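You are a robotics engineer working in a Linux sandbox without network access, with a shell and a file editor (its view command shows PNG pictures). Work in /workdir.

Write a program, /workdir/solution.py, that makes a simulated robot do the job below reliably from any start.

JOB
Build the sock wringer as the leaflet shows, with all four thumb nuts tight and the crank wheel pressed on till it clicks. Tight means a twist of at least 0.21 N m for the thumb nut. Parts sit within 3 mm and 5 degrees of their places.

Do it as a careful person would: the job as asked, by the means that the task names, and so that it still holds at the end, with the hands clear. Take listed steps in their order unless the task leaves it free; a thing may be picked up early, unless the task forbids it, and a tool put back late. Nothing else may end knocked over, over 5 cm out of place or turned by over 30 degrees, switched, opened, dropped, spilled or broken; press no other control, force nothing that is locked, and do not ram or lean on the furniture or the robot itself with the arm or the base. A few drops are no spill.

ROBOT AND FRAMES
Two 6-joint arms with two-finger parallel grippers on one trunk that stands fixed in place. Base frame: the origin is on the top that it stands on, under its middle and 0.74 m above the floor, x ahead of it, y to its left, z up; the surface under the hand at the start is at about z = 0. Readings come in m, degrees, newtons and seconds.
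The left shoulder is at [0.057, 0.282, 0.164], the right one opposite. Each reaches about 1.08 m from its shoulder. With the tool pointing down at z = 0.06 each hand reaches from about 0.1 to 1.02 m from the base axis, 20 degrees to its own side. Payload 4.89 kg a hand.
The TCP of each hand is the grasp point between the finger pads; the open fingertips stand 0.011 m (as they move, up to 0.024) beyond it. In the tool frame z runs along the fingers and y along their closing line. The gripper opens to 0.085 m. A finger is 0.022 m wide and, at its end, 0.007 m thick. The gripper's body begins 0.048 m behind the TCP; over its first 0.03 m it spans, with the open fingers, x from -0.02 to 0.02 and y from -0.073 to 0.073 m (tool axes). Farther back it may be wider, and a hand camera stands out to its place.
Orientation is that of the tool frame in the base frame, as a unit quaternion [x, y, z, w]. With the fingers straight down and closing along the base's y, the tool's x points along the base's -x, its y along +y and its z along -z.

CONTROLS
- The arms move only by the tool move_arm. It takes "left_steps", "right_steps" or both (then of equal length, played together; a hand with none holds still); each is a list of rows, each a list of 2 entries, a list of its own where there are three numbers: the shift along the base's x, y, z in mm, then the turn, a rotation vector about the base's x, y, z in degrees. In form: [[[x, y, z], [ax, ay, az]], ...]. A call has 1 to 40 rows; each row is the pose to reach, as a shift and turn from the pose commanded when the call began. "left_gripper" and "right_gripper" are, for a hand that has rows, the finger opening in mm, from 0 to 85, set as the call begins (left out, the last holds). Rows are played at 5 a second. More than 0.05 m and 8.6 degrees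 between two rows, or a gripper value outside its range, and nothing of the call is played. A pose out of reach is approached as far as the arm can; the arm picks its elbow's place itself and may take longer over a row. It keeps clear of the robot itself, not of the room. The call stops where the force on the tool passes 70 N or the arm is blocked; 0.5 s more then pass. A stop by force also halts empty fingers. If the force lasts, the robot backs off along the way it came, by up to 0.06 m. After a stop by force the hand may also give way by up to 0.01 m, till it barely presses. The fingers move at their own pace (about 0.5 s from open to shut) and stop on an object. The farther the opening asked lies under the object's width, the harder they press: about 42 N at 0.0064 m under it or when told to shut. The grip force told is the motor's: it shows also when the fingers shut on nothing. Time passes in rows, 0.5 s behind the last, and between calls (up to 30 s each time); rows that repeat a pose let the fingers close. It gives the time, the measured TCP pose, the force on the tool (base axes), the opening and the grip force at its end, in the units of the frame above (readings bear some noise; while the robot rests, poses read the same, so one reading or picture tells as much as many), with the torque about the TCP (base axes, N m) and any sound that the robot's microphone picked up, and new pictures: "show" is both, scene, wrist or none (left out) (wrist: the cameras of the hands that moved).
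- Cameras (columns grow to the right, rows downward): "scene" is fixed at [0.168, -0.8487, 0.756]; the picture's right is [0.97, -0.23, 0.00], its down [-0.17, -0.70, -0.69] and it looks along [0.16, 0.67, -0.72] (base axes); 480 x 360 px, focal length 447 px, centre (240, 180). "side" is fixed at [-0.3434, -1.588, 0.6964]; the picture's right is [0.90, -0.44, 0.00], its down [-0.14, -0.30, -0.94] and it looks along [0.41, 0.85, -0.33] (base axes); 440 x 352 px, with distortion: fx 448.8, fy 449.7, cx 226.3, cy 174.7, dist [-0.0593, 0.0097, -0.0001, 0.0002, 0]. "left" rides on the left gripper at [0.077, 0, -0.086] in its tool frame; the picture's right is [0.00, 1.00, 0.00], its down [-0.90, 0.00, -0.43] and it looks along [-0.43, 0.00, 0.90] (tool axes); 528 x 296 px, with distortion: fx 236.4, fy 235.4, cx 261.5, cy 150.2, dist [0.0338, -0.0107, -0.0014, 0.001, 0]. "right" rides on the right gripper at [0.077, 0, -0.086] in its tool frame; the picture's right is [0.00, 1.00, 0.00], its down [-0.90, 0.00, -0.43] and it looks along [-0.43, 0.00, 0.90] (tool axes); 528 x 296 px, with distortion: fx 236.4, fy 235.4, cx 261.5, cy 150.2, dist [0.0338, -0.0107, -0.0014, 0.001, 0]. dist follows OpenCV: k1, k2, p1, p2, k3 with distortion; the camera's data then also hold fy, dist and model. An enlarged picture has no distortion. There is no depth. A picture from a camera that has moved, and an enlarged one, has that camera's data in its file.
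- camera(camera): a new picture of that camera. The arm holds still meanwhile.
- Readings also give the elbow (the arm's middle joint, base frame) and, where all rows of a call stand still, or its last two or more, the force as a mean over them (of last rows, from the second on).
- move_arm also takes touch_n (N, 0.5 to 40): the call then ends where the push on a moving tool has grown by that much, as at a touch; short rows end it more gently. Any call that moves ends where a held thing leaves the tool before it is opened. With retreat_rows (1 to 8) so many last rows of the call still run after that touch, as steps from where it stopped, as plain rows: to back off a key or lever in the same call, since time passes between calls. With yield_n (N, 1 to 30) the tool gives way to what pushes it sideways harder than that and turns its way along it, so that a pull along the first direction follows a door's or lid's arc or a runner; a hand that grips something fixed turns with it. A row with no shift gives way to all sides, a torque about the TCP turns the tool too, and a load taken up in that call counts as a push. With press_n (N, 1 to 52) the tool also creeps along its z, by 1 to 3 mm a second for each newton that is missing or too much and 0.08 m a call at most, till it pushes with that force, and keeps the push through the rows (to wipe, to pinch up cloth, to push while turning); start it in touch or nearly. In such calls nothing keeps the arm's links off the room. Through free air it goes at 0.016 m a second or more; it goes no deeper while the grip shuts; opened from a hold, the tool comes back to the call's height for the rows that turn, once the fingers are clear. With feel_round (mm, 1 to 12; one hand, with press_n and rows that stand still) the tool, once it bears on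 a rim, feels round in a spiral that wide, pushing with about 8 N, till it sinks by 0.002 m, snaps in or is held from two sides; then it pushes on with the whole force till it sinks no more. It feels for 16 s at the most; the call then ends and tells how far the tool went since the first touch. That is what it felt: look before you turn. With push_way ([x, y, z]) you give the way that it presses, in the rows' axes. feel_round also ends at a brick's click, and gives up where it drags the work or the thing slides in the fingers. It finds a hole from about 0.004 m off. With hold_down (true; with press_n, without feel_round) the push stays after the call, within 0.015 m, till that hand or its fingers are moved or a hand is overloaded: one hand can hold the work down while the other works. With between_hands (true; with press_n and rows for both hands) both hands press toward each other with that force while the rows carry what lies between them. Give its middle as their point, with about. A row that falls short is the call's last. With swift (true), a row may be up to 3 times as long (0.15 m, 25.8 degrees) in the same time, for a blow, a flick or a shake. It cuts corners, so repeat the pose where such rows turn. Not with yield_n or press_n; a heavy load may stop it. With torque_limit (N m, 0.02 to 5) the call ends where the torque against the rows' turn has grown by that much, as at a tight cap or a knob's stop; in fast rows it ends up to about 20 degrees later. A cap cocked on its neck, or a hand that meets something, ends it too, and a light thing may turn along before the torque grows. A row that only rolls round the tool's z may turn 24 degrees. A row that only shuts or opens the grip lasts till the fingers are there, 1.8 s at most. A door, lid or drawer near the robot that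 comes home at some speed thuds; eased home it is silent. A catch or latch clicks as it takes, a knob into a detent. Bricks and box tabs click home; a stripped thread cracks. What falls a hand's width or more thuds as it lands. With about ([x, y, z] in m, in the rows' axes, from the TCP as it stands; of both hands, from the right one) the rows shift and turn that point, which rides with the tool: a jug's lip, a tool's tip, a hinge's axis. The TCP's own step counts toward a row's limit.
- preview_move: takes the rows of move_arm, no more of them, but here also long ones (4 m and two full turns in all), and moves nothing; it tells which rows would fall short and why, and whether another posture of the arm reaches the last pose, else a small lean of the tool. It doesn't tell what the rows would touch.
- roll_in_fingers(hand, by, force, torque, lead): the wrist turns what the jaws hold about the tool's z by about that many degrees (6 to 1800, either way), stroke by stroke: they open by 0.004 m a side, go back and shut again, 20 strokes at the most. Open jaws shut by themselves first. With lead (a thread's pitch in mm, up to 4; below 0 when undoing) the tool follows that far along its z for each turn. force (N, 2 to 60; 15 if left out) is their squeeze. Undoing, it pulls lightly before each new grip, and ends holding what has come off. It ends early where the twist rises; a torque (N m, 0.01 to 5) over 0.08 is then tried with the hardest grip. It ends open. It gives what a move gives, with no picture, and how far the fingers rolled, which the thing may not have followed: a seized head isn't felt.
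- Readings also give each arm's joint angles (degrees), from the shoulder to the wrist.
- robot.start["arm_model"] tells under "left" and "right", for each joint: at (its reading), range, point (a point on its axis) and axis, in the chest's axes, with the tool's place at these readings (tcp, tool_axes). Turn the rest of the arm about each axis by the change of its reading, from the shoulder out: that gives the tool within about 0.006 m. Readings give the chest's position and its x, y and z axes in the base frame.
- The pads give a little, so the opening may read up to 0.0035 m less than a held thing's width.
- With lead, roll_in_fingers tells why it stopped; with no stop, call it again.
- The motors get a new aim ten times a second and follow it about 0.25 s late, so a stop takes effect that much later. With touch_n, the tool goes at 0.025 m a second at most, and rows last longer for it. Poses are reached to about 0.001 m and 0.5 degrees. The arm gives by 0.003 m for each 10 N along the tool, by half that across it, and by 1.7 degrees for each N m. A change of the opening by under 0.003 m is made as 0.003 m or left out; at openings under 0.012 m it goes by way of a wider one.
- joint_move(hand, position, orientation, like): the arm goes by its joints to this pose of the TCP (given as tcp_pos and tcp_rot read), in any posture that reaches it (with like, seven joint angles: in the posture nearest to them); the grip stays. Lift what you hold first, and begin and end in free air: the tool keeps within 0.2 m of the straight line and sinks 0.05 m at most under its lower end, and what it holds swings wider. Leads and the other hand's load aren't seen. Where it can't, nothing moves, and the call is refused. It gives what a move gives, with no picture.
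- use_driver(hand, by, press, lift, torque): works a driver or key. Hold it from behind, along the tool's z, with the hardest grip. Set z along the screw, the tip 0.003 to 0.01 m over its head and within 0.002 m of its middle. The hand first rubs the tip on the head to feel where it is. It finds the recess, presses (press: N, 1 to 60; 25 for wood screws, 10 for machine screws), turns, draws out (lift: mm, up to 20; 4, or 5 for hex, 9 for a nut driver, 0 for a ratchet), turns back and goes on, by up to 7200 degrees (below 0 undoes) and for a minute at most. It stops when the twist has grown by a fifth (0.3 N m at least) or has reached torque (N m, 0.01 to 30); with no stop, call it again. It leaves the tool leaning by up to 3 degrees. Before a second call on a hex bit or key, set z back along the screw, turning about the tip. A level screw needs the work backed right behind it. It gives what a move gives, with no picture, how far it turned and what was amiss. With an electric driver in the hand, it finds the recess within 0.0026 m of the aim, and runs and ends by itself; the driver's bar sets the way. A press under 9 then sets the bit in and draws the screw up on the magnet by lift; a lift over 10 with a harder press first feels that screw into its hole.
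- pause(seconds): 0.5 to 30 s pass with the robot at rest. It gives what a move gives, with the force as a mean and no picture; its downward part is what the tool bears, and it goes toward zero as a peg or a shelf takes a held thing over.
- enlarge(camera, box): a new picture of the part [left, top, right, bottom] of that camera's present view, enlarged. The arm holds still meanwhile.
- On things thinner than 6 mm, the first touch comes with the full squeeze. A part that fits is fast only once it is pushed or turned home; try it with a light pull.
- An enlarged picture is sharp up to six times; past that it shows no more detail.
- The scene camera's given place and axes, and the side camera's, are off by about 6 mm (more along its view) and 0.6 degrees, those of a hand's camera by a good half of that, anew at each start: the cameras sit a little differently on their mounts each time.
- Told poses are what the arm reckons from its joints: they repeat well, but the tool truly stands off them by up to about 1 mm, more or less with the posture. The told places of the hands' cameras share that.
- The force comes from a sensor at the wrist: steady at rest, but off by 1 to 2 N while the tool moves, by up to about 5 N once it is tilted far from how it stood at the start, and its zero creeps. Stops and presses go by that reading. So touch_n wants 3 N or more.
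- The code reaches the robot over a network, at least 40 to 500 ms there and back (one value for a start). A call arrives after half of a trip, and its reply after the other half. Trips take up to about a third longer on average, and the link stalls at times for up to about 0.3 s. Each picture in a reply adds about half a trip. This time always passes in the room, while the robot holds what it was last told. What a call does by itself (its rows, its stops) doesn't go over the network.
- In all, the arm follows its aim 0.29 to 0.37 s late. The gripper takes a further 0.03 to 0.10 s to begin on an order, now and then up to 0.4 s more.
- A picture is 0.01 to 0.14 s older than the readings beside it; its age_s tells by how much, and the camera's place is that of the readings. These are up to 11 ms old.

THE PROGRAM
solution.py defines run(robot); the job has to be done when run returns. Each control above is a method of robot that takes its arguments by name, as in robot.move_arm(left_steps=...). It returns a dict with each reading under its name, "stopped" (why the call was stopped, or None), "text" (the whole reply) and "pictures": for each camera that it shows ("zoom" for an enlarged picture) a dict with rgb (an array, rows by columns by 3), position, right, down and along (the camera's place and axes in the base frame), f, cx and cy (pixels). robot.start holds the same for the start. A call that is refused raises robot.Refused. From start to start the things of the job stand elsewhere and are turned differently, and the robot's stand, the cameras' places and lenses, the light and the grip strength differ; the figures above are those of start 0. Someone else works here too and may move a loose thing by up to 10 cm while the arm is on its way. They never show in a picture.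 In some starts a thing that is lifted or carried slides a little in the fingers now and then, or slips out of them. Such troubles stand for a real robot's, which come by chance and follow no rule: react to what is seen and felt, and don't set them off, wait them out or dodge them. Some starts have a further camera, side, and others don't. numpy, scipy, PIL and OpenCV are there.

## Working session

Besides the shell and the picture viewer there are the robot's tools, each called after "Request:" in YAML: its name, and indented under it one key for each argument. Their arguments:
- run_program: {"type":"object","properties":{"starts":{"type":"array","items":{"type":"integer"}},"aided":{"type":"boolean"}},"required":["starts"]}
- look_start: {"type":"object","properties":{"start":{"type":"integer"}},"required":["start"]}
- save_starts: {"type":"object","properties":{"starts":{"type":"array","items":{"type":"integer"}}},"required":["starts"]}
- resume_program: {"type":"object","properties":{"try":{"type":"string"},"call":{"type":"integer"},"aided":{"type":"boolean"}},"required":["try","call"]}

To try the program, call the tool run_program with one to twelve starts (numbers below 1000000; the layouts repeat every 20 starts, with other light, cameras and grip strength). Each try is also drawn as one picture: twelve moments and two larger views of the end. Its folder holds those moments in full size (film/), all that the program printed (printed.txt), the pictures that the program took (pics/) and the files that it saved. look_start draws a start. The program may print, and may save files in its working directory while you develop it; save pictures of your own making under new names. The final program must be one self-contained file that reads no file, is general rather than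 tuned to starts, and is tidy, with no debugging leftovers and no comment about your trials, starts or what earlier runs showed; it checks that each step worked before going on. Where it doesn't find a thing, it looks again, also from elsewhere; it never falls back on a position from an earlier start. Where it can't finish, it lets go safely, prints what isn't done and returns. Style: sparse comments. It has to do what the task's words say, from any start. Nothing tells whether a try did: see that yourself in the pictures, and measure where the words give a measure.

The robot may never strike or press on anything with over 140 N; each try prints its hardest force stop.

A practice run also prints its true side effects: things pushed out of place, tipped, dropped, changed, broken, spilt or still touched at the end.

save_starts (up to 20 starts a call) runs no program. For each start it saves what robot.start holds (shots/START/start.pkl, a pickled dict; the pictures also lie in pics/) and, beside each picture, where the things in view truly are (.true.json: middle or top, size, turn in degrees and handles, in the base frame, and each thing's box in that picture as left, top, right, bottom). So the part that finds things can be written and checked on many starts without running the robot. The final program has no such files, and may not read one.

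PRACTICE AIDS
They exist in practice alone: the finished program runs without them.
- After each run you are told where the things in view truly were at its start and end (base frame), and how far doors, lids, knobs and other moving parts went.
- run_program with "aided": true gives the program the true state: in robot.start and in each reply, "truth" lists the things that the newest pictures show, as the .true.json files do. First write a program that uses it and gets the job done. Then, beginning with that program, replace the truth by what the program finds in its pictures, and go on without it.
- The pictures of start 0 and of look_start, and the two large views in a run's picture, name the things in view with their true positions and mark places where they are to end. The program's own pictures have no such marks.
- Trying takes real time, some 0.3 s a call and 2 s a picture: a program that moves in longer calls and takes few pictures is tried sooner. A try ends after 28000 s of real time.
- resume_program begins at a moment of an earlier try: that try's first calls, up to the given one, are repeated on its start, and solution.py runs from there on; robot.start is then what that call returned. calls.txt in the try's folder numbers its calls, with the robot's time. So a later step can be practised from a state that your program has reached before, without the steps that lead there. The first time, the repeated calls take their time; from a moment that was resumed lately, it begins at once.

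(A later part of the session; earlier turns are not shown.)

```bash
cd /workdir; cat src/e_arm.py; cat dev/t63.py; cat dev/t62.py; cat dev/lib.py; cat dev/hooks.py; cat dev/build.py; cat dev/fin.py
```

```text
# ---------------------------------------------------------------- the arms and hands

UPPER_ARM, FOREARM, WRIST_LINK, WRIST_ASIDE, SHOULDER_ASIDE, TOOL_LENGTH = 0.425, 0.392, 0.1, 0.134, 0.138, 0.242
FLIP = np.diag([-1.0, 1.0, -1.0])


def fingertip(opening):
    """How far the fingertips stand beyond the TCP."""
    return (-32.5 + np.sqrt(57.15 ** 2 - (opening / MM / 2 - 5.2) ** 2)) * MM


@functools.cache
def hand_shape(opening_mm, bare=False):
    """The gripper in its tool frame; the bare one is only the fingers."""
    half, tip = opening_mm / 2, fingertip(opening_mm * MM) / MM
    spans = []
    for s in (-1, 1):
        spans += [(-11, 11, s * half, s * (half + 7), tip - 38, tip),
                  (-10, 10, s * half, s * (half + 13), tip - 40, tip - 4),
                  (-19, 19, s * half, s * (half + 18), tip - 60, tip - 35),
                  (-15, 15, s * (half + 10), s * (half + 25), tip - 72, tip - 41),
                  (-15, 15, s * (half + 25), s * max(half + 34, 50), tip - 72, tip - 45)]
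    if not bare:
        spans += [(-20, 20, -63 - 0.3 * half, 63 + 0.3 * half, -101, -46), (-57, -30, -17, 17, -123, -79),
                  (62, 100, -16, 16, -118, -79), (36, 72, -7, 7, -129, -100)]
    shape = Shape(1)
    for span in np.reshape(spans, (-1, 3, 2)):
        shape.box(span.mean(1), np.ptp(span, axis=1), edges=False, skin=False)
    if not bare:
        shape.drum(0, 0, -190, -99, 39, rims=(False, False), skin=False, sides=False)
    return shape.done(9 * MM)


def make_pads():
    """The edges of the wide open finger pads that the hand's camera sees."""
    s = Shape(1.5)
    rear, tip = -26.4, 11.1
    for side in (-1, 1):
        inner, seam, outer = side * 42.55, side * 44.03, side * 49.08
        s.box((0, (inner + outer) / 2, (rear + tip) / 2), (22, 6.5, tip - rear), edges=False, skin=False)
        for x, y, normal in ((11, inner, EX), (11, seam, EX), (11, outer, EX), (-11, inner, -side * EY)):
            s.line((x, y, rear + 1), (x, y, tip - 5), normal)
        s.line((-10, inner, rear), (10, inner, rear), -side * EY)
        s.line((11, seam + side / 2, rear), (11, outer - side / 2, rear), EX, weight=3)
        s.line((11, inner + side / 2, tip), (11, outer - side / 2, tip), EX, EZ, weight=3, fillet=5)
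    return s.done()


PADS = make_pads()


def find_pads(view, tool):
    """Fits the pads to a view whose camera may sit some millimetres off its told place."""
    best = Fit(tool)
    for span, count, reaches in ((5, 4, (2.5, 1.5, 0.8, 0.4)), (1.4, 3, (1, 0.6, 0.4))):
        grid = itertools.product(np.linspace(-span, span, count) * MM, repeat=3)
        starts = [moved(best.pose, view.pose[:3, :3] @ step) for step in grid]
        best = max((fit(PADS, T, [view], (), reaches, stiffness(3, 0.3)) for T in starts), key=lambda f: f.support)
    return fit(PADS, best.pose, [view], (), (0.5, 0.3, 0.3), stiffness(20, 2))


class Kinematics:
    """One six-joint arm with its elbow up. Joint angles are in degrees, from the shoulder out."""

    def __init__(self, start, name):
        model = start["arm_model"][name]
        self.side = 1 if name == "left" else -1
        self.shoulder = np.array(start["chest position"]) + model["point"][0]
        self.limits = np.delete(np.array(model["range"], float), 2, axis=0) + (3, -3)

    def chain(self, q):
        """Forward and inward directions, elbow, forearm's end, wrist centre and tool pose."""
        swing = turn(EZ, -self.side * q[0])[:3, :3]
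        ahead, inward = swing[:, 0], -self.side * swing[:, 1]
        a, b, pitch = np.radians([q[1], q[1] + q[2], q[1] + q[2] - q[3]])
        elbow = self.shoulder + UPPER_ARM * (np.sin(a) * ahead + np.cos(a) * EZ)
        end = elbow + FOREARM * (np.sin(b) * ahead + np.cos(b) * EZ)
        wrist = end + WRIST_LINK * (np.cos(pitch) * ahead - np.sin(pitch) * EZ) + WRIST_ASIDE * inward
        R = (swing @ rotation(pitch * EY) @ rotation(self.side * np.radians(q[4] - 90) * EX)
             @ rotation(self.side * np.radians(q[5]) * EZ) @ FLIP)
        return inward, elbow, end, wrist, pose(R, wrist + TOOL_LENGTH * R[:, 2])

    def tool(self, q):
        return self.chain(q)[-1]

    def joints(self, T):
        """The joint angles for a tool pose, or None where it is out of reach."""
        wrist = T[:3, 3] - TOOL_LENGTH * T[:3, 2] - self.shoulder
        square = wrist[0] ** 2 + wrist[1] ** 2 - WRIST_ASIDE ** 2
        if square < 0.07 ** 2:
            return None
        swing = np.arctan2(wrist[1], wrist[0]) + self.side * np.arctan2(WRIST_ASIDE, np.sqrt(square))
        R = rotation(-swing * EZ) @ T[:3, :3] @ FLIP
        pitch, lean, roll = np.arctan2(R[0, 2], R[2, 2]), -np.arcsin(np.clip(R[1, 2], -1, 1)), np.arctan2(R[1, 0], R[1, 1])
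        ahead, up = np.sqrt(square) - WRIST_LINK * np.cos(pitch), wrist[2] + WRIST_LINK * np.sin(pitch)
        cosine = (ahead ** 2 + up ** 2 - UPPER_ARM ** 2 - FOREARM ** 2) / (2 * UPPER_ARM * FOREARM)
        if abs(cosine) > 0.97 or abs(lean) > np.radians(68):
            return None
        bend = np.arccos(cosine)
        rise = np.arctan2(ahead, up) - np.arctan2(FOREARM * np.sin(bend), UPPER_ARM + FOREARM * cosine)
        q = np.degrees([-self.side * swing, rise, bend, rise + bend - pitch, np.pi / 2 + self.side * lean, self.side * roll])
        return q if ((q > self.limits[:, 0]) & (q < self.limits[:, 1])).all() else None

    def links(self, q):
        """The arm as capsules (two ends and a radius), from the pedestal to the hand camera."""
        inward, elbow, end, wrist, T = self.chain(q)
        shoulder, aside = self.shoulder, SHOULDER_ASIDE * inward
        on_tool = apply(T, [(0, 0, -0.12), (0, -0.05, -0.07), (0, 0.05, -0.07), (0, 0, -0.03), (0, 0, 0),
                            (-0.035, 0, -0.1), (0.085, 0, -0.1)])
        capsules = [(shoulder * (1, 1, 0), shoulder, 0.075), (shoulder, shoulder + 1.15 * aside, 0.062),
                    (shoulder + aside, elbow + aside, 0.052), (elbow, elbow + 1.1 * aside, 0.058),
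                    (elbow, end, 0.042), (end - 0.02 * inward, end + WRIST_ASIDE * inward, 0.042),
                    (end + WRIST_ASIDE * inward, wrist, 0.042), (wrist - 0.02 * T[:3, 2], on_tool[0], 0.042),
                    (on_tool[1], on_tool[2], 0.036), (on_tool[3], on_tool[4], 0.035), (on_tool[5], on_tool[6], 0.028)]
        return np.array([[*a, *b, r] for a, b, r in capsules])


def gaps(first, second):
    """The gaps between all capsules of one set and all of another."""
    a, u = first[:, None, :3], first[:, None, 3:6] - first[:, None, :3]
    b, v = second[None, :, :3], second[None, :, 3:6] - second[None, :, :3]
    uu, vv, uv = (u * u).sum(-1), (v * v).sum(-1), (u * v).sum(-1)
    ud, vd = (u * (b - a)).sum(-1), (v * (b - a)).sum(-1)
    s = np.clip((ud * vv - vd * uv) / np.maximum(uu * vv - uv ** 2, 1e-12), 0, 1)
    t = np.clip((s * uv - vd) / vv, 0, 1)
    s = np.clip((t * uv + ud) / uu, 0, 1)
    return np.linalg.norm(a + s[..., None] * u - b - t[..., None] * v, axis=-1) - first[:, 6:] - second[:, 6]


POST = np.array([[-0.07, 0, 0.09, 0.06, 0, 0.09, 0.04], [0, 0, 0, 0, 0, 0.07, 0.055], [0, 0, 0.12, -0.17, 0, 0.8, 0.03]])
PARKS = [np.array([swing, -10, 95, 85, 90, 0.0]) for swing in (-40, -5, -75, -110)]


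def body_gap(links):
    """The room between an arm and the trunk or its own shoulder; below zero the robot may refuse the pose."""
    return min(gaps(links[2:], POST).min() - 0.022, gaps(links[:3], links[5:]).min() - 0.032)


def clear_of_arm(links, other, room=0.04):
    return gaps(links[2:], other).min() > room and gaps(links[1:2], other[2:]).min() > room


class Blocked(Failure):
    """A move fell short or met something."""


class Arm(Kinematics):
    """Moves one arm and takes its pictures. Both arms share the newest readings and what was heard."""

    def __init__(self, robot, name, readings, sounds):
        super().__init__(robot.start, name)
        self.robot, self.name, self.readings, self.sounds = robot, name, readings, sounds
        picture = robot.start["pictures"][name]
        self.camera = inv(self.pose) @ camera_pose(picture)
        self.lens = picture["f"], np.array([picture["cx"], picture["cy"]]), np.array(picture["rgb"].shape[1::-1])
        self.mount, self.aim, self.failed = np.eye(4), self.pose, []
        self.other = self.held = self.hold = self.taken = None
        self.engaged = self.dazzled = False

    def read(self, what):
        return np.array(self.readings[f"{self.name}_{what}"])

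    @property
    def pose(self):
        return pose(Rotation.from_quat(self.read("tcp_rot")).as_matrix(), self.read("tcp_pos"))

    @property
    def angles(self):
        return np.delete(self.read("joint angles"), 2)

    @property
    def opening(self):
        return float(np.clip(self.read("opening"), 0, 0.085))

    @property
    def holding(self):
        return self.read("grasp_force") > 5 and self.opening > self.taken[1].grasp.width - 5 * MM

    def call(self, control, **arguments):
        try:
            reply = getattr(self.robot, control)(**arguments)
        except self.robot.Refused as refusal:
            raise Blocked(str(refusal)) from None
        self.readings.update(reply)
        self.sounds.add(str(reply.get("heard")))
        if self.held:
            self.held.pose = self.pose @ self.hold
        return reply

    def rows(self, poses):
        return [[list((T[:3, 3] - self.aim[:3, 3]) / MM), list(np.degrees(rotvec(T @ inv(self.aim))))] for T in poses]

    def play(self, poses, opening=None, **options):
        """Plays the poses as rows. Tells whether a touch, or another stop that was asked for, ended them."""
        if opening is not None:
            options[f"{self.name}_gripper"] = float(np.clip(opening / MM, 0, 85))
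        while poses:
            count = next((i for i, T in enumerate(poses) if i == 40 or twist(T, self.aim) > 150), len(poses))
            reply = self.call("move_arm", **{f"{self.name}_steps": self.rows(poses[:count])}, **options)
            start, self.aim, played, poses = self.aim, poses[count - 1], poses[:count], poses[count:]
            if "on the row's line" in reply["text"]:
                way = self.aim[:3, 3] - start[:3, 3]
                self.aim = blend(start, self.aim, (self.pose - start)[:3, 3] @ way / max(way @ way, 1e-12))
            elif reply["stopped"] or "out of reach" in reply["text"] or "press_n" in options:
                self.aim = self.pose
            options.pop(f"{self.name}_gripper", None)
            if "left the tool" in reply["text"]:
                if self.held or self.other.held:
                    raise Failure("the part slipped out of the fingers")
                nearest = np.argmin([distance(T, self.aim) + 0.005 * twist(T, self.aim) for T in played])
                poses = played[min(nearest + 1, count - 1):] * (count > 1) + poses
            elif "out of reach" in reply["text"]:
                raise Blocked("a pose was out of reach")
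            elif reply["stopped"]:
                if not options:
                    raise Blocked(reply["stopped"])
                return True
        return False

    def follow(self, path, opening=None, speed=1.0):
        """Follows a finely spaced path, easing in and out."""
        path = [self.aim, *path]
        steps = [max(distance(A, B) / 0.045, twist(A, B) / 7.8, 1e-6) for A, B in zip(path, path[1:])]
        marks = np.r_[0, np.cumsum(steps)]
        count = int(np.ceil(marks[-1] / speed)) + 2
        paces = np.minimum(np.minimum(np.arange(1, count + 1), np.arange(count, 0, -1)) / 3, 1)
        places = np.interp(np.cumsum(paces) / paces.sum() * marks[-1], marks, np.arange(len(path)))
        poses = [blend(path[int(p)], path[min(int(p) + 1, len(path) - 1)], p % 1) for p in places]
        self.play(poses + poses[-1:], opening)

    def go(self, T, opening=None, speed=1.0):
        self.follow([T], opening, speed)

    def align(self, T):
        """Goes to a pose close by and takes out any error that is more than the joints' play."""
        self.go(T)
        if distance(self.pose, T) > 0.7 * MM or twist(self.pose, T) > 0.6:
            self.aim = self.pose if twist(self.pose, T) > 0.6 else placed(self.aim, self.pose[:3, 3])
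            self.go(T)

    def probe(self, by, force, step=2 * MM):
        """Shifts the tool in short rows. Tells whether it touched something on the way."""
        count = int(np.linalg.norm(by) / step) + 1
        return self.play([moved(self.aim, by * (i + 1) / count) for i in range(count)], touch_n=force)

    def press(self, way, force, **options):
        self.play([self.aim] * 3, press_n=force, push_way=[float(v) for v in way], **options)

    def roll(self, degrees, torque):
        """Turns a nut stroke by stroke, following its thread. Gives how far, and whether the torque was reached."""
        reply = self.call("roll_in_fingers", hand=self.name, by=degrees, force=15, torque=torque, lead=int(np.sign(degrees)))
        self.aim = self.pose
        return reply["fingers rolled"], "torque" in (reply["stopped"] or "")

    def withdraw(self, opening, length=0.1):
        """Opens the fingers and draws the hand back along them."""
        self.held, self.engaged = None, False
        self.grip(opening)
        self.go(self.aim @ shift(z=-length), speed=0.5)

    def reaches(self, T):
        rows = self.rows([T @ shift(z=-back) for back in (0.1, 0.05, 0.02, 0)])
        return "fall short" not in self.robot.preview_move(**{f"{self.name}_steps": rows})["text"]

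    def grip(self, opening):
        self.play([self.aim] * 3, opening)

    def look(self, points, density):
        """A view of the points with about that many pixels to the millimetre."""
        self.call("pause", seconds=0.5)
        f, centre, size = self.lens
        local = apply(inv(self.pose @ self.camera @ self.mount), points)
        pixels = centre + f * local[:, :2] / np.maximum(local[:, 2:], 0.02)
        low, high = np.clip(pixels.min(0) - 5, 0, size - 20), np.clip(pixels.max(0) + 5, 20, size)
        tile = size / np.clip(density / MM * np.median(local[:, 2]) / f, 1, 6)
        counts = np.maximum(np.ceil((high - low - 0.25 * tile) / (0.9 * tile)), 1)
        tile = size * np.clip(np.max((high - low) / (0.9 * counts + 0.1) / size), 1 / 6, 1)
        tiles = []
        for index in itertools.product(*[np.arange(n) - (n - 1) / 2 for n in counts]):
            corner = np.clip((low + high - tile) / 2 + 0.9 * tile * index, 0, size - tile)
            box = [int(round(v)) for v in (*corner, *(corner + tile))]
            tiles.append(self.robot.enlarge(camera=self.name, box=box)["pictures"]["zoom"])
        covers = [(hand_shape(round(self.opening / MM), True), self.pose)]
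        return View(tiles, self.mount, covers)

    def calibrate(self):
        """Learns how the camera sits on its mount from a view of the open fingers."""
        self.mount = np.eye(4)
        view = self.look(apply(self.pose, PADS.cloud * 1.1), 4.5)
        view.covers = []
< truncated lines 291-362 >
    im=cv2.resize(view.rgb,None,fx=scale,fy=scale,interpolation=cv2.INTER_CUBIC)
    im=(255*(im/255.)**gamma).astype('u1')
    for it in items:
        shape,T=it[:2]; col=it[2] if len(it)>2 else (0,255,255)
        _,px,n,w=view.outline(shape,T,[o for o in others if o[1] is not T])
        for p,nn in zip(px,n):
            q=(p+0.5)*scale-0.5; t=np.array([nn[1],-nn[0]])*1.5
            cv2.line(im,tuple(((q-t)*16).astype(int)),tuple(((q+t)*16).astype(int)),col,1,cv2.LINE_AA,4)
    return im
def sheet(ims,out,cols=2,labels=None):
    w=max(i.shape[1] for i in ims);h=max(i.shape[0] for i in ims)
    W=np.zeros((h*((len(ims)+cols-1)//cols),w*cols,3),'u1')
    for k,im in enumerate(ims):
        im=np.ascontiguousarray(im)
        if labels: cv2.putText(im,str(labels[k]),(3,14),0,0.5,(255,255,0),1,cv2.LINE_AA)
        W[(k//cols)*h:(k//cols)*h+im.shape[0],(k%cols)*w:(k%cols)*w+im.shape[1]]=im
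    Image.fromarray(W).save(out)
def show(T): return '%s ypr%s'%(np.round(T[:3,3]*1000,2),np.round(Rotation.from_matrix(T[:3,:3]).as_euler('ZYX',degrees=True),2))

def survey_views(s):
    S=load(f'/workdir/data/survey{s}.pkl')['views']; out=[]
    for i in range(0,24,6):
        r=S[i]['reading']; h=S[i]['hand']; T=pose(Rotation.from_quat(r[h+'_tcp_rot']).as_matrix(),r[h+'_tcp_pos'])
        out.append(View(S[i:i+6],np.eye(4),[(hand_shape(85,True),T)]))
    return out,S[0]['truth']
NAMES={'wringer base':'base','bearing block':'block','rubber spring':'spring','keeper plate':'plate','lower roller':'lower roller','drive roller':'drive roller','top bridge':'bridge','drip tray':'tray','thumb nut':'nut','crank wheel':'crank','roller board':'roller board'}
def rview(run,i,mount=None):
    """(view, record) of a recorded look"""
    d=load(glob.glob(f'/workdir/runs/{run}*/v/{i:03d}.pkl')[0]); v=View.__new__(View)
    v.rgb=cv2.imdecode(d['png'],1); v.f=d['f']; v.centre=d['centre']; v.told=d['told']; v.blurs={}; v.index=i
    st=load(glob.glob(f'/workdir/runs/{run}*/start.pkl')[0]); a=d['arm']
    d['tool']=v.told@inv(inv(pose(Rotation.from_quat(st[a+'_tcp_rot']).as_matrix(),st[a+'_tcp_pos']))@camera_pose(st['pictures'][a]))
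    v.pose=v.told@(d['state']['arms'][d['arm']]['mount'] if mount is None else mount); v.mount=sys.intern(d['arm']); v.covers=[(hand_shape(round(d['opening']/MM),True),d['tool'])]
    return v,d
def rothers(d): return [(SHAPES[n],T) for n,T,_ in d['state']['things']]
class _R: pass
def job_of(run,st):
    d=glob.glob(f'/workdir/runs/{run}*')[0]; r=_R(); r.start=load(d+'/start.pkl'); job=Job(r)
    if isinstance(st,str): st=load(d+f'/v/{int(st):03d}.pkl')['state']
    elif not isinstance(st,dict): st=load(sorted(glob.glob(d+'/cp*.pkl'))[-1] if st is None else d+'/cp%04d.pkl'%st)
    job.arms['left'].readings.update(st['readings']); job.things=[Thing(*t) for t in st['things']]
    for n,a in st['arms'].items():
        A=job.arms[n]; A.mount=a['mount']; A.aim=A.pose; A.hold=a['hold']; A.held=None if a['held'] is None else job.things[a['held']]
    return job
def brief(x): return None if x is None else 'Move(%s w%.0f o%.0f rel%.0f drop%.0f cost%.2f %s lean%.0f)'%(x.arm.name,x.grasp.width*1000,x.opening*1000,x.release*1000,x.drop*1000,x.cost,'final' if x.target.final else 'stage',tilt(x.target.pose@x.grasp.pose))
def ypr(p,a): return pose(Rotation.from_euler('ZYX',a,degrees=True).as_matrix(),np.array(p)*MM)
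def first_job(run): return job_of(run,int(sorted(glob.glob(f'/workdir/runs/{run}*/cp*.pkl'))[0][-8:-4]))

# ---- development hooks (not part of the final program)
import pickle, time, sys, os, traceback, warnings
warnings.filterwarnings("ignore",message="Gimbal")
np.set_printoptions(precision=4,suppress=True,linewidth=200)
_LOG=open('log.txt','a'); _S=dict(calls=0,t=0.0,views=0,job=None,depth=0)
def log(*a):
    _LOG.write('%4d %6.1f '%(_S['calls'],_S['t'])+'  '*_S['depth']+' '.join(str(x) for x in a)+'\n'); _LOG.flush()
def show(T): return '%s ypr%s'%(np.round(T[:3,3]*1000,1),np.round(Rotation.from_matrix(T[:3,:3]).as_euler('ZYX',degrees=True),1))
def diff(A,B,axes=None):
    R=np.eye(3) if axes is None else axes[:3,:3]
    return 'd%s r%s'%(np.round((A[:3,3]-B[:3,3])@R*1000,2),np.round(np.degrees(rotvec(A@inv(B)))@R,2))
_SN={id(s):n for n,s in SHAPES.items()}
class _Robot:
    def __init__(s,r): s.r=r; s.start=r.start; s.Refused=r.Refused
    def __getattr__(s,n):
        f=getattr(s.r,n)
        def g(**k):
            try: r=f(**k)
            except s.r.Refused as e: log('REFUSED',n,e); raise
            _S['calls']+=1; _S['t']=r.get('time_s',_S['t'])
            if n=='preview_move':
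                if 'short' in r['text']: log('preview',r['text'][:300])
            elif n not in('enlarge','camera') and not (n=='pause' and k['seconds']==0.5 and not r['stopped'] and 'sound' not in r['text']):
                h=k.get('hand') or ('left' if 'left_steps' in k else 'right')
                opts={a:(b if not isinstance(b,float) else round(b,2)) for a,b in k.items() if 'steps' not in a}
                if n!='move_arm' or r['stopped'] or 'out of reach' in r['text'] or set(opts)-{h+'_gripper'} or opts and opts[h+'_gripper']<r[h+'_opening']*1000-1:
                    log('>',n,h,len(k.get(h+'_steps',[])),opts,'p',np.round(np.array(r[h+'_tcp_pos'])*1000,1),'F',r[h+'_wrist_force'],'M',r[h+'_wrist_torque'],'o',r[h+'_opening'],r[h+'_grasp_force'],'|',(r['stopped'] or '').replace('the force on the tool changed by as much as was asked','TOUCH').replace('; the commanded pose now lies on the row\'s line, as far along as the tool got','').replace('; the commanded pose is now the measured one',' (M)').replace('stopped in ','').replace(' hand)',')'))
                if _S['job'] and any(a.engaged for a in _S['job'].arms.values()):
                    o='left' if h=='right' else 'right'; log('   other p',np.round(np.array(r[o+'_tcp_pos'])*1000,1),'F',r[o+'_wrist_force'],'M',r[o+'_wrist_torque'],r[o+'_grasp_force'])
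                extra=[l for l in r['text'].split('\n') if not any(l.startswith(p) for p in ('time_s','left_','right_','chest','stopped','stops so far','truth','left joints','right joints'))]
                if extra: log('  text:',' / '.join(extra)[:500])
            return r
        return g
def _brief(x):
    if isinstance(x,Thing): return x.name+show(x.pose)
    if isinstance(x,Arm): return x.name
    if isinstance(x,Move): return 'Move(%s w%.0f o%.0f rel%.0f drop%.0f cost%.2f %s lean%.0f at %s)'%(x.arm.name,x.grasp.width*1000,x.opening*1000,x.release*1000,x.drop*1000,x.cost,'final' if x.target.final else 'stage',tilt(x.target.pose@x.grasp.pose),show(x.target.pose))
    if isinstance(x,Fit): return 'Fit(%.2f/%.2f n%d %s)'%(x.support,x.colour,x.count,show(x.pose))
    if isinstance(x,np.ndarray) and x.shape==(4,4): return show(x)
    if isinstance(x,(tuple,list)): return '['+', '.join(_brief(y) for y in x)+']' if x and isinstance(x[0],(Thing,Fit,str)) else '..'
    if isinstance(x,(str,float,int,bool,np.bool_)) or x is None: return str(x)
    return '.'
def _trace(cls,name,enter=True):
    f=getattr(cls,name)
    def g(self,*a,**k):
        if enter: log(name,*map(_brief,a)); _S['depth']+=1
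        t=time.process_time()
        try: r=f(self,*a,**k)
        except Failure as e: log('!!',name,type(e).__name__,e); raise
        finally:
            if enter: _S['depth']-=1
        if not enter or r is not None: log(name,'->',_brief(r),'%.1fs'%(time.process_time()-t))
        return r
    setattr(cls,name,g)
if QUICK and int(os.getcwd().split('start')[-1]) not in FULL:
    def _tighten(self,move):
        arm,part=move.arm,move.arm.held; log('nut left %.1f'%(self.left_to_go(arm,move.target)*1000)); arm.withdraw(move.release)
        part.seat=moved(move.target.seat,0.0045*EZ); part.pose=self.base.pose@part.seat
    Job.tighten=_tighten
for _n in TRACE_IN:
    if hasattr(Job,_n): _trace(Job,_n)
for _n in TRACE_OUT:
    if hasattr(Job,_n): _trace(Job,_n,False)
_travel=Bench.travel
def _t(self,arm,T,*a,**k):
    try: return _travel(self,arm,T,*a,**k)
    except Failure as e: log('!! travel',arm.name,show(T),e); raise
Bench.travel=_t
def _state(job):
    return dict(things=[(t.name,t.pose,t.seat) for t in job.things],arms={n:dict(mount=a.mount,aim=a.aim,hold=a.hold,held=job.things.index(a.held) if a.held in job.things else None) for n,a in job.arms.items()},
                readings={k:v for k,v in job.arms['left'].readings.items() if k not in('pictures','truth')},calls=_S['calls'])
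_look=Arm.look
def _l(self,points,density):
    v=_look(self,points,density); _S['views']+=1; v.index=_S['views']; os.makedirs('v',exist_ok=True)
    pickle.dump(dict(png=cv2.imencode('.png',v.rgb)[1],f=v.f,centre=v.centre,told=v.pose@inv(self.mount),arm=self.name,tool=self.pose,opening=self.opening,state=_state(_S['job']),why=sys._getframe(1).f_code.co_name),open('v/%03d.pkl'%v.index,'wb'))
    return v
Arm.look=_l
_fit=fit
def fit(shape,start,views,*a,**k):
    r=_fit(shape,start,views,*a,**k); who=sys._getframe(1).f_code.co_name
    if who not in ('refine','find_pads','<genexpr>','settled','<listcomp>') and not (who=='check_hold' and 'prior' in k):
        tool=inv(inv(views[-1].covers[0][1])) if 'hold' in who else None
        log('fit',who,_SN.get(id(shape),'stack'),[v.index for v in views],'sup %.2f n%d'%(r.support,r.count),diff(r.pose,start,tool))
    return r
_ch=Job.check_hold
def _c(self,arm):
    T=arm.held.pose; _ch(self,arm); log('hold',diff(arm.held.pose,T,arm.pose))
Job.check_hold=_c
_refine=refine
def refine(kind,T,views,others,*a,**k):
    r=_refine(kind,T,views,others,*a,**k); who=sys._getframe(1).f_code.co_name
    if who not in ('detect','locate','<genexpr>','<listcomp>') and not (who=='update' and r.support>0.6): log('refine',who,_SN[id(kind.shape)],[v.index for v in views],_brief(r),diff(r.pose,T))
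    return r
_detect=detect
def detect(name,views,*a,**k):
    t=time.process_time(); r=_detect(name,views,*a,**k); log('detect',name,[v.index for v in views],'%.1fs'%(time.process_time()-t),_brief(r)); return r
_find_pads=find_pads
def find_pads(view,tool):
    f=_find_pads(view,tool); log('pads',diff(inv(view.pose)@tool@inv(f.pose)@view.pose,np.eye(4)),round(f.support,2)); return f
_init=Job.__init__
def _i(self,robot):
    if RESUME:
        st=pickle.load(open(RESUME,'rb')); first=pickle.load(open(os.path.dirname(RESUME)+'/start.pkl','rb')); now=robot.start
        robot.start=first; _init(self,robot); rd=self.arms['left'].readings; rd.update(st['readings']); rd.update({k:v for k,v in now.items() if k in st['readings']})
        self.things=[Thing(*t) for t in st['things']]; _S['calls']=st['calls']
        for n,a in st['arms'].items():
            A=self.arms[n]; A.mount=a['mount']; A.aim=a.get('aim',A.pose); A.hold=a['hold']; A.held=None if a['held'] is None else self.things[a['held']]
        self.survey=lambda:None; pickle.dump(first,open('start.pkl','wb'))
    else:
        _init(self,robot); pickle.dump(robot.start,open('start.pkl','wb'))
    _S['job']=self
Job.__init__=_i
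def checkpoint():
    if _S.get('saved')!=_S['calls']:
        _S['saved']=_S['calls']; pickle.dump(_state(_S['job']),open('cp%04d.pkl'%_S['calls'],'wb')); log('== checkpoint',_S['calls'])
def _cp(name):
    f=getattr(Job,name)
    def g(self,*a,**k):
        if not any(x.held for x in self.arms.values()): checkpoint()
        return f(self,*a,**k)
    setattr(Job,name,g)
for _n in CHECKPOINTS:
    if hasattr(Job,_n): _cp(_n)
_run=run
def run(robot):
    t=time.time()
    try: _run(_Robot(robot))
    except SystemExit: log('exit')
    except Exception as e:
        log(traceback.format_exc()); print('CRASH',repr(e),traceback.format_exc().split('\n')[-4].strip())
    if _S['job']: checkpoint()
    print('calls',_S['calls'],'sim %.0f real %.0f cpu %.0f'%(_S['t'],time.time()-t,time.process_time()))
_rec=Job.recover
def _r(self):
    e=str(sys.exc_info()[1]); _S.setdefault('errs',[]).append(e); print('%.0f s: %s'%(_S['t'],e))
    if len(_S['errs'])>=MAXREP and len(set(_S['errs'][-MAXREP:]))==1 and 'slipped' not in e or len(_S['errs'])>MAXERR:
        print('ABORT'); self.free_hands(); raise SystemExit
    _rec(self)
Job.recover=_r
_locate=locate
def locate(kind,views,box,others):
    t=time.process_time(); r=_locate(kind,views,box,others); log('locate',_SN[id(kind.shape)],[v.index for v in views],'%.1fs'%(time.process_time()-t),_brief(r)); return r
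def facing(arm, R, point, height):
    camera = R @ arm.camera
    along = camera[:3, 2]
    return moved(R, point - along * (point[2] - height) / along[2] - camera[:3, 3])
_fin=Job.finish
def _f(self):
    _fin(self)
    if not FINAL_LOOK or not self.named('base'): return
    with suppress(Failure):
        for t in self.named('crank'):
            if t.seat is not None:
                arm=self.arms['right']; out=t.pose[:3,2]
                for yaw in (90,-90):
                    R=turn(EZ,heading(out)+yaw)@DOWN
                    T=facing(arm,R,t.pose[:3,3]-0.02*out,0.3)
                    with suppress(Blocked):
                        self.travel(arm,T,0.085); v=arm.look(self.base.corners(0.03),3.5); self.sight_base([v])
                        for u in self.things:
                            if u.name in('crank','drive roller','lower roller','nut','tray') and u.seat is not None:
                                f=_refine(KINDS[u.name],u.pose,[v],self.others(u),thorough=True); log('END',u.name,'%.2f'%f.support,diff(f.pose,u.pose,self.base.pose))
                        break
        _fin(self)
Job.finish=_f
"""build.py [final] | [resume=path] [extra=file]"""
import glob,sys
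args=dict((a.split('=')+[1])[:2] for a in sys.argv[1:])
text='\n\n\n'.join(open(f).read().strip('\n') for f in sorted(glob.glob('/workdir/src/*.py')))+'\n'
if 'final' not in args:
    if 'extra' in args: text+='\n'+open(args['extra']).read()
    text+='\nRESUME=%r\nQUICK=%r\n'%(args.get('resume'),'quick' in args)+open('/workdir/dev/config.py').read()+open('/workdir/dev/hooks.py').read()
compile(text,'solution.py','exec')
open('/workdir/solution.py','w').write(text)
print(len(text.split('\n')),'lines')
"""views of a final-build try, stitched from its enlargements"""
exec(open('/workdir/dev/lib.py').read())
import json
def looks(run):
    d=glob.glob(f'/workdir/runs/{run}*')[0]; calls=[l.split() for l in open(d+'/calls.txt') if l[0].isdigit()]
    files=iter(sorted(glob.glob(d+'/pics/*_zoom.png'),key=lambda f:int(os.path.basename(f).split('_')[0])))
    groups=[];cur=[]
    for c in calls:
        if c[-1]=='enlarge': cur.append((int(c[0]),float(c[1]),next(files)))
        elif cur: groups.append(cur); cur=[]
    if cur: groups.append(cur)
    return groups
def tile(f):
    j=json.load(open(f[:-4]+'.json')); j['rgb']=np.array(Image.open(f).convert('RGB')); return j
def fview(x): return View([tile(f) for _,_,f in x],MOUNT)
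MOUNT=np.eye(4)
def small(v,w=620,h=400,gamma=0.75):
    im=(255*(v.rgb/255.)**gamma).astype('u1'); s=min(w/im.shape[1],h/im.shape[0]); return cv2.resize(im,None,fx=s,fy=s,interpolation=cv2.INTER_AREA)
```

```bash
cd /workdir; tail -12 src/e_arm.py; echo ------; cat dev/t63.py; echo -----; cat dev/t62.py; echo -----; head -30 dev/lib.py; cat dev/config.py
```

```text
        return View(tiles, self.mount, covers)

    def calibrate(self):
        """Learns how the camera sits on its mount from a view of the open fingers."""
        self.mount = np.eye(4)
        view = self.look(apply(self.pose, PADS.cloud * 1.1), 4.5)
        view.covers = []
        pads = find_pads(view, self.pose)
        if pads.support > 0.6:
            self.mount = inv(view.pose) @ self.pose @ inv(pads.pose) @ view.pose
        return pads.support > 0.6

------
"""dry run of the whole job on the 20 layouts"""
exec(open('/workdir/dev/t62.py').read().split("if __name__")[0])
def whole(job,only=None):
    out=[]
    while job.undone()[0][1]:
        title,name,places=job.undone()[0]; seq=[]
        for n in range(8):
            t=time.time(); parts=[t for t in job.named(name) if t.loose]
            if not parts or only and name not in only:
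                seat=job.vacant(name,places)[0]; part=parts[0] if parts else Thing(name,seat); job.things+=[part]*(not parts); part.seat=seat; part.pose=job.base.pose@seat; break
            goals=job.goals(name,places); part,m=job.choose(parts,goals)
            if m is None:
                seq.append('FAIL'+str([show(p.pose) for p in parts])); part=parts[0]; part.seat=goals[0].seat; part.pose=goals[0].pose; break
            T=part.pose@m.grasp.pose
            if not m.target.final or m.cost>3 or name=='nut' and m.cost>1.5: seq.append('(%.0f,%.0f) %s%.0f %.0f>%.0f c%.1f %s%.0f>%.0f %.0fs'%(*part.pose[:2,3]*1000,m.arm.name[0],m.grasp.width*1000,tilt(T),tilt(m.target.pose@m.grasp.pose),m.cost,'F' if m.target.final else 'S',angle(part.pose[:3,2],EZ),angle(m.target.pose[:3,2],EZ),time.time()-t))
            if m.target.final and name=='nut':
                part.pose=moved(shift(*m.target.pose[:3,3]),.0055*EZ); _,m2=job.choose([part],goals)
                if m2 is None or m2.cost>1.5: seq.append('REGRIP '+str(brief(m2)))
            part.pose,part.seat=(m.target.pose,m.target.seat) if m.target.final else (settle(job,name,m.target.pose),None); part.setbacks.append('moved')
            if m.target.final: break
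        else:
            seq.append('LOOP'); part.seat=goals[0].seat; part.pose=goals[0].pose
        if seq: out.append(name+': '+' | '.join(seq))
    return out
if __name__=='__main__':
  for s in map(int,sys.argv[2:]):
    job=first_job('034_start67'); leaf=job.named('leaflet'); job.things=[Thing(n,T) for n,T in load(f'/workdir/data/scene{s}.pkl')]
    for t in job.things:
        if t.loose: t.pose=levelled(t.name,resting(t.shape,t.pose,*t.pose[:2,3],job.ground(*t.pose[:2,3]))) if t.name=='nut' else t.pose
    if not job.named('leaflet'): job.things+=leaf
    t=time.time(); o=whole(job,None if sys.argv[1]=='all' else sys.argv[1].split(',')); print(s,'%.0fs'%(time.time()-t),' || '.join(o),flush=True)
-----
"""dry run: every way a dropped part may come to lie"""
exec(open('/workdir/dev/lib.py').read())
def settle(job,name,T):
    a=angle(T[:3,2],EZ); to={'nut':37 if 5<a<73 else 90 if 73<=a<113 else a,'crank':36 if 5<a<77 else a}.get(name,a)
    if abs(to-a)>1: T=turn(np.cross(EZ,T[:3,2]),to-a)@T if False else placed(turn(np.cross(EZ,T[:3,2]),to-a)@T,T[:3,3])
    return levelled(name,resting(SHAPES[name],T,*T[:2,3],job.ground(*T[:2,3])))
def dry(job,part,places):
    seq=[]; name=part.name
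    for n in range(6):
        t=time.time(); _,m=job.choose([part],job.goals(name,places))
        if m is None: return seq+['FAIL']
        seq.append('%s%.0f:%.0f>%.0f %s%.0f(%.0fs)'%(m.arm.name[0],m.grasp.width*1000,tilt(part.pose@m.grasp.pose),tilt(m.target.pose@m.grasp.pose),'F' if m.target.final else 'S',angle(m.target.pose[:3,2],EZ),time.time()-t))
        if m.target.final: return seq
        part.pose=settle(job,name,m.target.pose); part.setbacks.append('moved')
    return seq+['LOOP']
LIES={'nut':[turn(EY,a) for a in (37,90,180)],'spring':[turn(EY,90)],'plate':[turn(EX,90),turn(EX,180)],'block':[turn(EX,90),turn(EX,180),turn(EY,90)],
      'crank':[turn(EY,36)@turn(EZ,s) for s in (0,90,180)]+[turn(EY,90),turn(EY,153)],'tray':[np.eye(4)],'bridge':[np.eye(4),turn(EX,163)],'lower roller':[ALONG],'drive roller':[ALONG]}
def scene(name):
    job=first_job('034_start67'); all_=job.things; job.things=[t for t in all_ if t.name in FIXTURES]
    for _,n,places in STEPS:
        if n==name: break
        job.things+=[Thing(n,job.base.pose@s,s) for s in places]
    return job,places
if __name__=='__main__':
  for name in sys.argv[1:]:
    for R in LIES[name]:
        for (x,y),yaw in (((.338,.128),20),((.25,-.12),200),((.36,-.34),110)):
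            job,places=scene(name); part=Thing(name,levelled(name,resting(SHAPES[name],turn(EZ,yaw)@R,x,y,job.ground(np.float64(x),np.float64(y))))); job.things.append(part)
            print(name,'tilt %.0f'%angle(R[:3,2],EZ),(x,y),' | '.join(dry(job,part,places)),flush=True)
-----
import glob,pickle,os,sys,time
os.environ.setdefault('OMP_NUM_THREADS','1');os.environ.setdefault('OPENBLAS_NUM_THREADS','1')
for _f in sorted(glob.glob('/workdir/src/*.py')): exec(compile(open(_f).read(),_f,'exec'))
from PIL import Image
np.set_printoptions(precision=4,suppress=True,linewidth=160)
def load(f): return pickle.load(open(f,'rb'))
def draw(view,items,scale=2,others=(),crop=None,gamma=0.8):
    im=cv2.resize(view.rgb,None,fx=scale,fy=scale,interpolation=cv2.INTER_CUBIC)
    im=(255*(im/255.)**gamma).astype('u1')
    for it in items:
        shape,T=it[:2]; col=it[2] if len(it)>2 else (0,255,255)
        _,px,n,w=view.outline(shape,T,[o for o in others if o[1] is not T])
        for p,nn in zip(px,n):
            q=(p+0.5)*scale-0.5; t=np.array([nn[1],-nn[0]])*1.5
            cv2.line(im,tuple(((q-t)*16).astype(int)),tuple(((q+t)*16).astype(int)),col,1,cv2.LINE_AA,4)
    return im
def sheet(ims,out,cols=2,labels=None):
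    w=max(i.shape[1] for i in ims);h=max(i.shape[0] for i in ims)
    W=np.zeros((h*((len(ims)+cols-1)//cols),w*cols,3),'u1')
    for k,im in enumerate(ims):
        im=np.ascontiguousarray(im)
        if labels: cv2.putText(im,str(labels[k]),(3,14),0,0.5,(255,255,0),1,cv2.LINE_AA)
        W[(k//cols)*h:(k//cols)*h+im.shape[0],(k%cols)*w:(k%cols)*w+im.shape[1]]=im
    Image.fromarray(W).save(out)
def show(T): return '%s ypr%s'%(np.round(T[:3,3]*1000,2),np.round(Rotation.from_matrix(T[:3,:3]).as_euler('ZYX',degrees=True),2))

def survey_views(s):
    S=load(f'/workdir/data/survey{s}.pkl')['views']; out=[]
    for i in range(0,24,6):
        r=S[i]['reading']; h=S[i]['hand']; T=pose(Rotation.from_quat(r[h+'_tcp_rot']).as_matrix(),r[h+'_tcp_pos'])
TRACE_IN=['advance','approach','take','put','tighten','search','slip_on','press_crank','recover','put_back','verify','examine','hunt']
TRACE_OUT=['choose','inspect','crank_effort']
CHECKPOINTS=['advance','press_crank','finish']
FINAL_LOOK=True
MAXREP,MAXERR=4,14
FULL=[42]
```

```bash
cd /workdir; cat dev/t86.py; echo ----; cat dev/t75.py; echo ---; cat dev/x8.py; echo; cat runs/039_start152/printed.txt runs/039_start145/printed.txt runs/039_start159/printed.txt; ls runs/039_start152 | head -20
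```

```text
exec(open('/workdir/dev/t84.py').read().split("if __name__=='__main__':\n  out")[0])
SIZE={'tray':(55,27),'bridge':(45,10)}
def groove2(name,T,view):
    L,W=SIZE[name]; T=T@OVER if T[2,2]<0 else T
    grid=np.array([[(x,y,5) for y in np.arange(-W,W+0.1,0.5)] for x in np.linspace(-L,L,24)])*MM
    pixels=view.project(apply(T,grid)); pixels=pixels[view.inside(pixels).all(1)]
    if len(pixels)<8: return -1
    grey=sample(view.blurred(1),pixels).mean(-1)
    filled=ndimage.grey_closing(np.pad(grey,((0,0),(17,17))),(1,17))[:,17:-17]
    return float(np.median((1-grey/filled).max(1)))
if __name__=='__main__':
  for name in SIZE:
    for pat in ('refine inspect ','detect '):
        R=[]
        for r in runs:
            run=os.path.basename(r)
            for l in open(r+'/log.txt'):
                p=parse(l,pat+name)
                if p:
                    vs=showing([rview(run,i)[0] for i in p[0]],p[1],SHAPES[name]); g=[round(groove2(name,p[1],v),3) for v in vs]
                    R.append((max(g),run[1:3]+'_'+run[9:],g,round(float(p[1][2,2]))))
        print(name,pat,len(R),'median',np.median([r[0] for r in R])); print('   ',*[r[1:] for r in sorted(R)[:6]])
  for run,why,vs,T,up in _c():
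    if not up: print(run,round(groove2('tray',T,vs[0]),3),end='; ')
  g=looks('039_start152'); print()
  for ids in ((705,709),(681,687,693,699),(723,729,735,741),(672,)):
    vs=[fview(x) for x in g if x[0][0] in ids]; T=pose(Rotation.from_euler('ZYX',[-100.1,0,180],degrees=True).as_matrix(),(0.453,-0.1025,0.015))
    T=refine(KINDS['bridge'],T,vs,[]).pose; print(ids,[round(groove2('bridge',T,v),3) for v in vs],[round(groove2('bridge',refine(KINDS['bridge'],T@OVER,vs,[]).pose,v),3) for v in vs])
----
exec(open('/workdir/dev/lib.py').read())
import re
# replays every inspect of the given runs
for r in sorted(sum((glob.glob(f'runs/{a}*') for a in sys.argv[1:]),[])):
    run=os.path.basename(r); L=open(r+'/log.txt').read().split('\n'); out=[]
    for k,l in enumerate(L):
        m=re.search(r'refine inspect ([a-z ]+) \[([\d, ]+)\]',l)
        if not m: continue
        was=next(x for x in L[k:] if 'inspect ->' in x); was='True' in was
        ids=[int(x) for x in m[2].split(',')]; vs=[rview(run,i) for i in ids]; job=job_of(run,vs[-1][1]['state']); views=[v for v,_ in vs]
        p=np.array([float(x) for x in re.search(r'n\d+ \[([^\]]+)\]',l)[1].split()])*MM
        part=min([t for t in job.named(m[1]) if t.loose],key=lambda t:np.linalg.norm(t.pose[:3,3]-p))
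        now=job.inspect(part,views)
        nxt=next((x for x in L[k:k+8] if 'choose -> [' in x),None); d=0
        if was and nxt: d=np.linalg.norm(np.array([float(x) for x in re.search(r'\[[a-z ]+\[([^\]]+)\]',nxt)[1].split()])-part.pose[:3,3]/MM)
        if now!=was or d>0.6: out.append((m[1],ids[-1],was,bool(now),round(float(d),1)))
    print(run,out,flush=True)
---
def run(robot):
    job=Job(robot); arm=next(a for a in job.arms.values() if a.held); part=arm.held
    goals=job.goals('nut',STEPS[8][2]); tg=min(goals,key=lambda g:distance(g.pose,part.pose)+twist(g.pose,part.pose)/1e4)
    move=Move(arm,Grasp(inv(arm.hold),0.0276,0,True),0.04,LIFT,tg,0,0.04,0); arm.taken=(arm.pose,move)
    job.put(move); checkpoint()
    job.advance(*STEPS[9][1:])
    job.press_crank()
    job.finish()

Setback with the springs: the part slipped out of the fingers.
Setback with the top bridge: the part slipped out of the fingers.
Setback with the top bridge: no way to take the bridge was found.
Setback with the top bridge: no way to take the bridge was found.
Setback with the top bridge: no way to take the bridge was found.
Setback with the top bridge: no way to take the bridge was found.
Setback with the top bridge: no way to take the bridge was found.
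Setback with the top bridge: no way to take the bridge was found.
Setback with the top bridge: no way to take the bridge was found.
Setback with the top bridge: no way to take the bridge was found.
Setback with the top bridge: no way to take the bridge was found.
Setback with the top bridge: no way to take the bridge was found.
Setback with the top bridge: no way to take the bridge was found.
Stopped: the top bridge could not be fitted. Not done: top bridge, thumb nuts, crank wheel, crank's click.
Setback with the drip tray: the part slipped out of the fingers.
Setback with the keeper plates: the part slipped out of the fingers.
Setback with the thumb nuts: the part slipped out of the fingers.
Setback with the crank's click: a pose was out of reach.
The wringer is built: four nuts are tight and the crank has clicked.
Setback with the drip tray: the part slipped out of the fingers.
The wringer is built: four nuts are tight and the crank has clicked.
calls.txt
film
film.png
pics
printed.txt
solution.py
```

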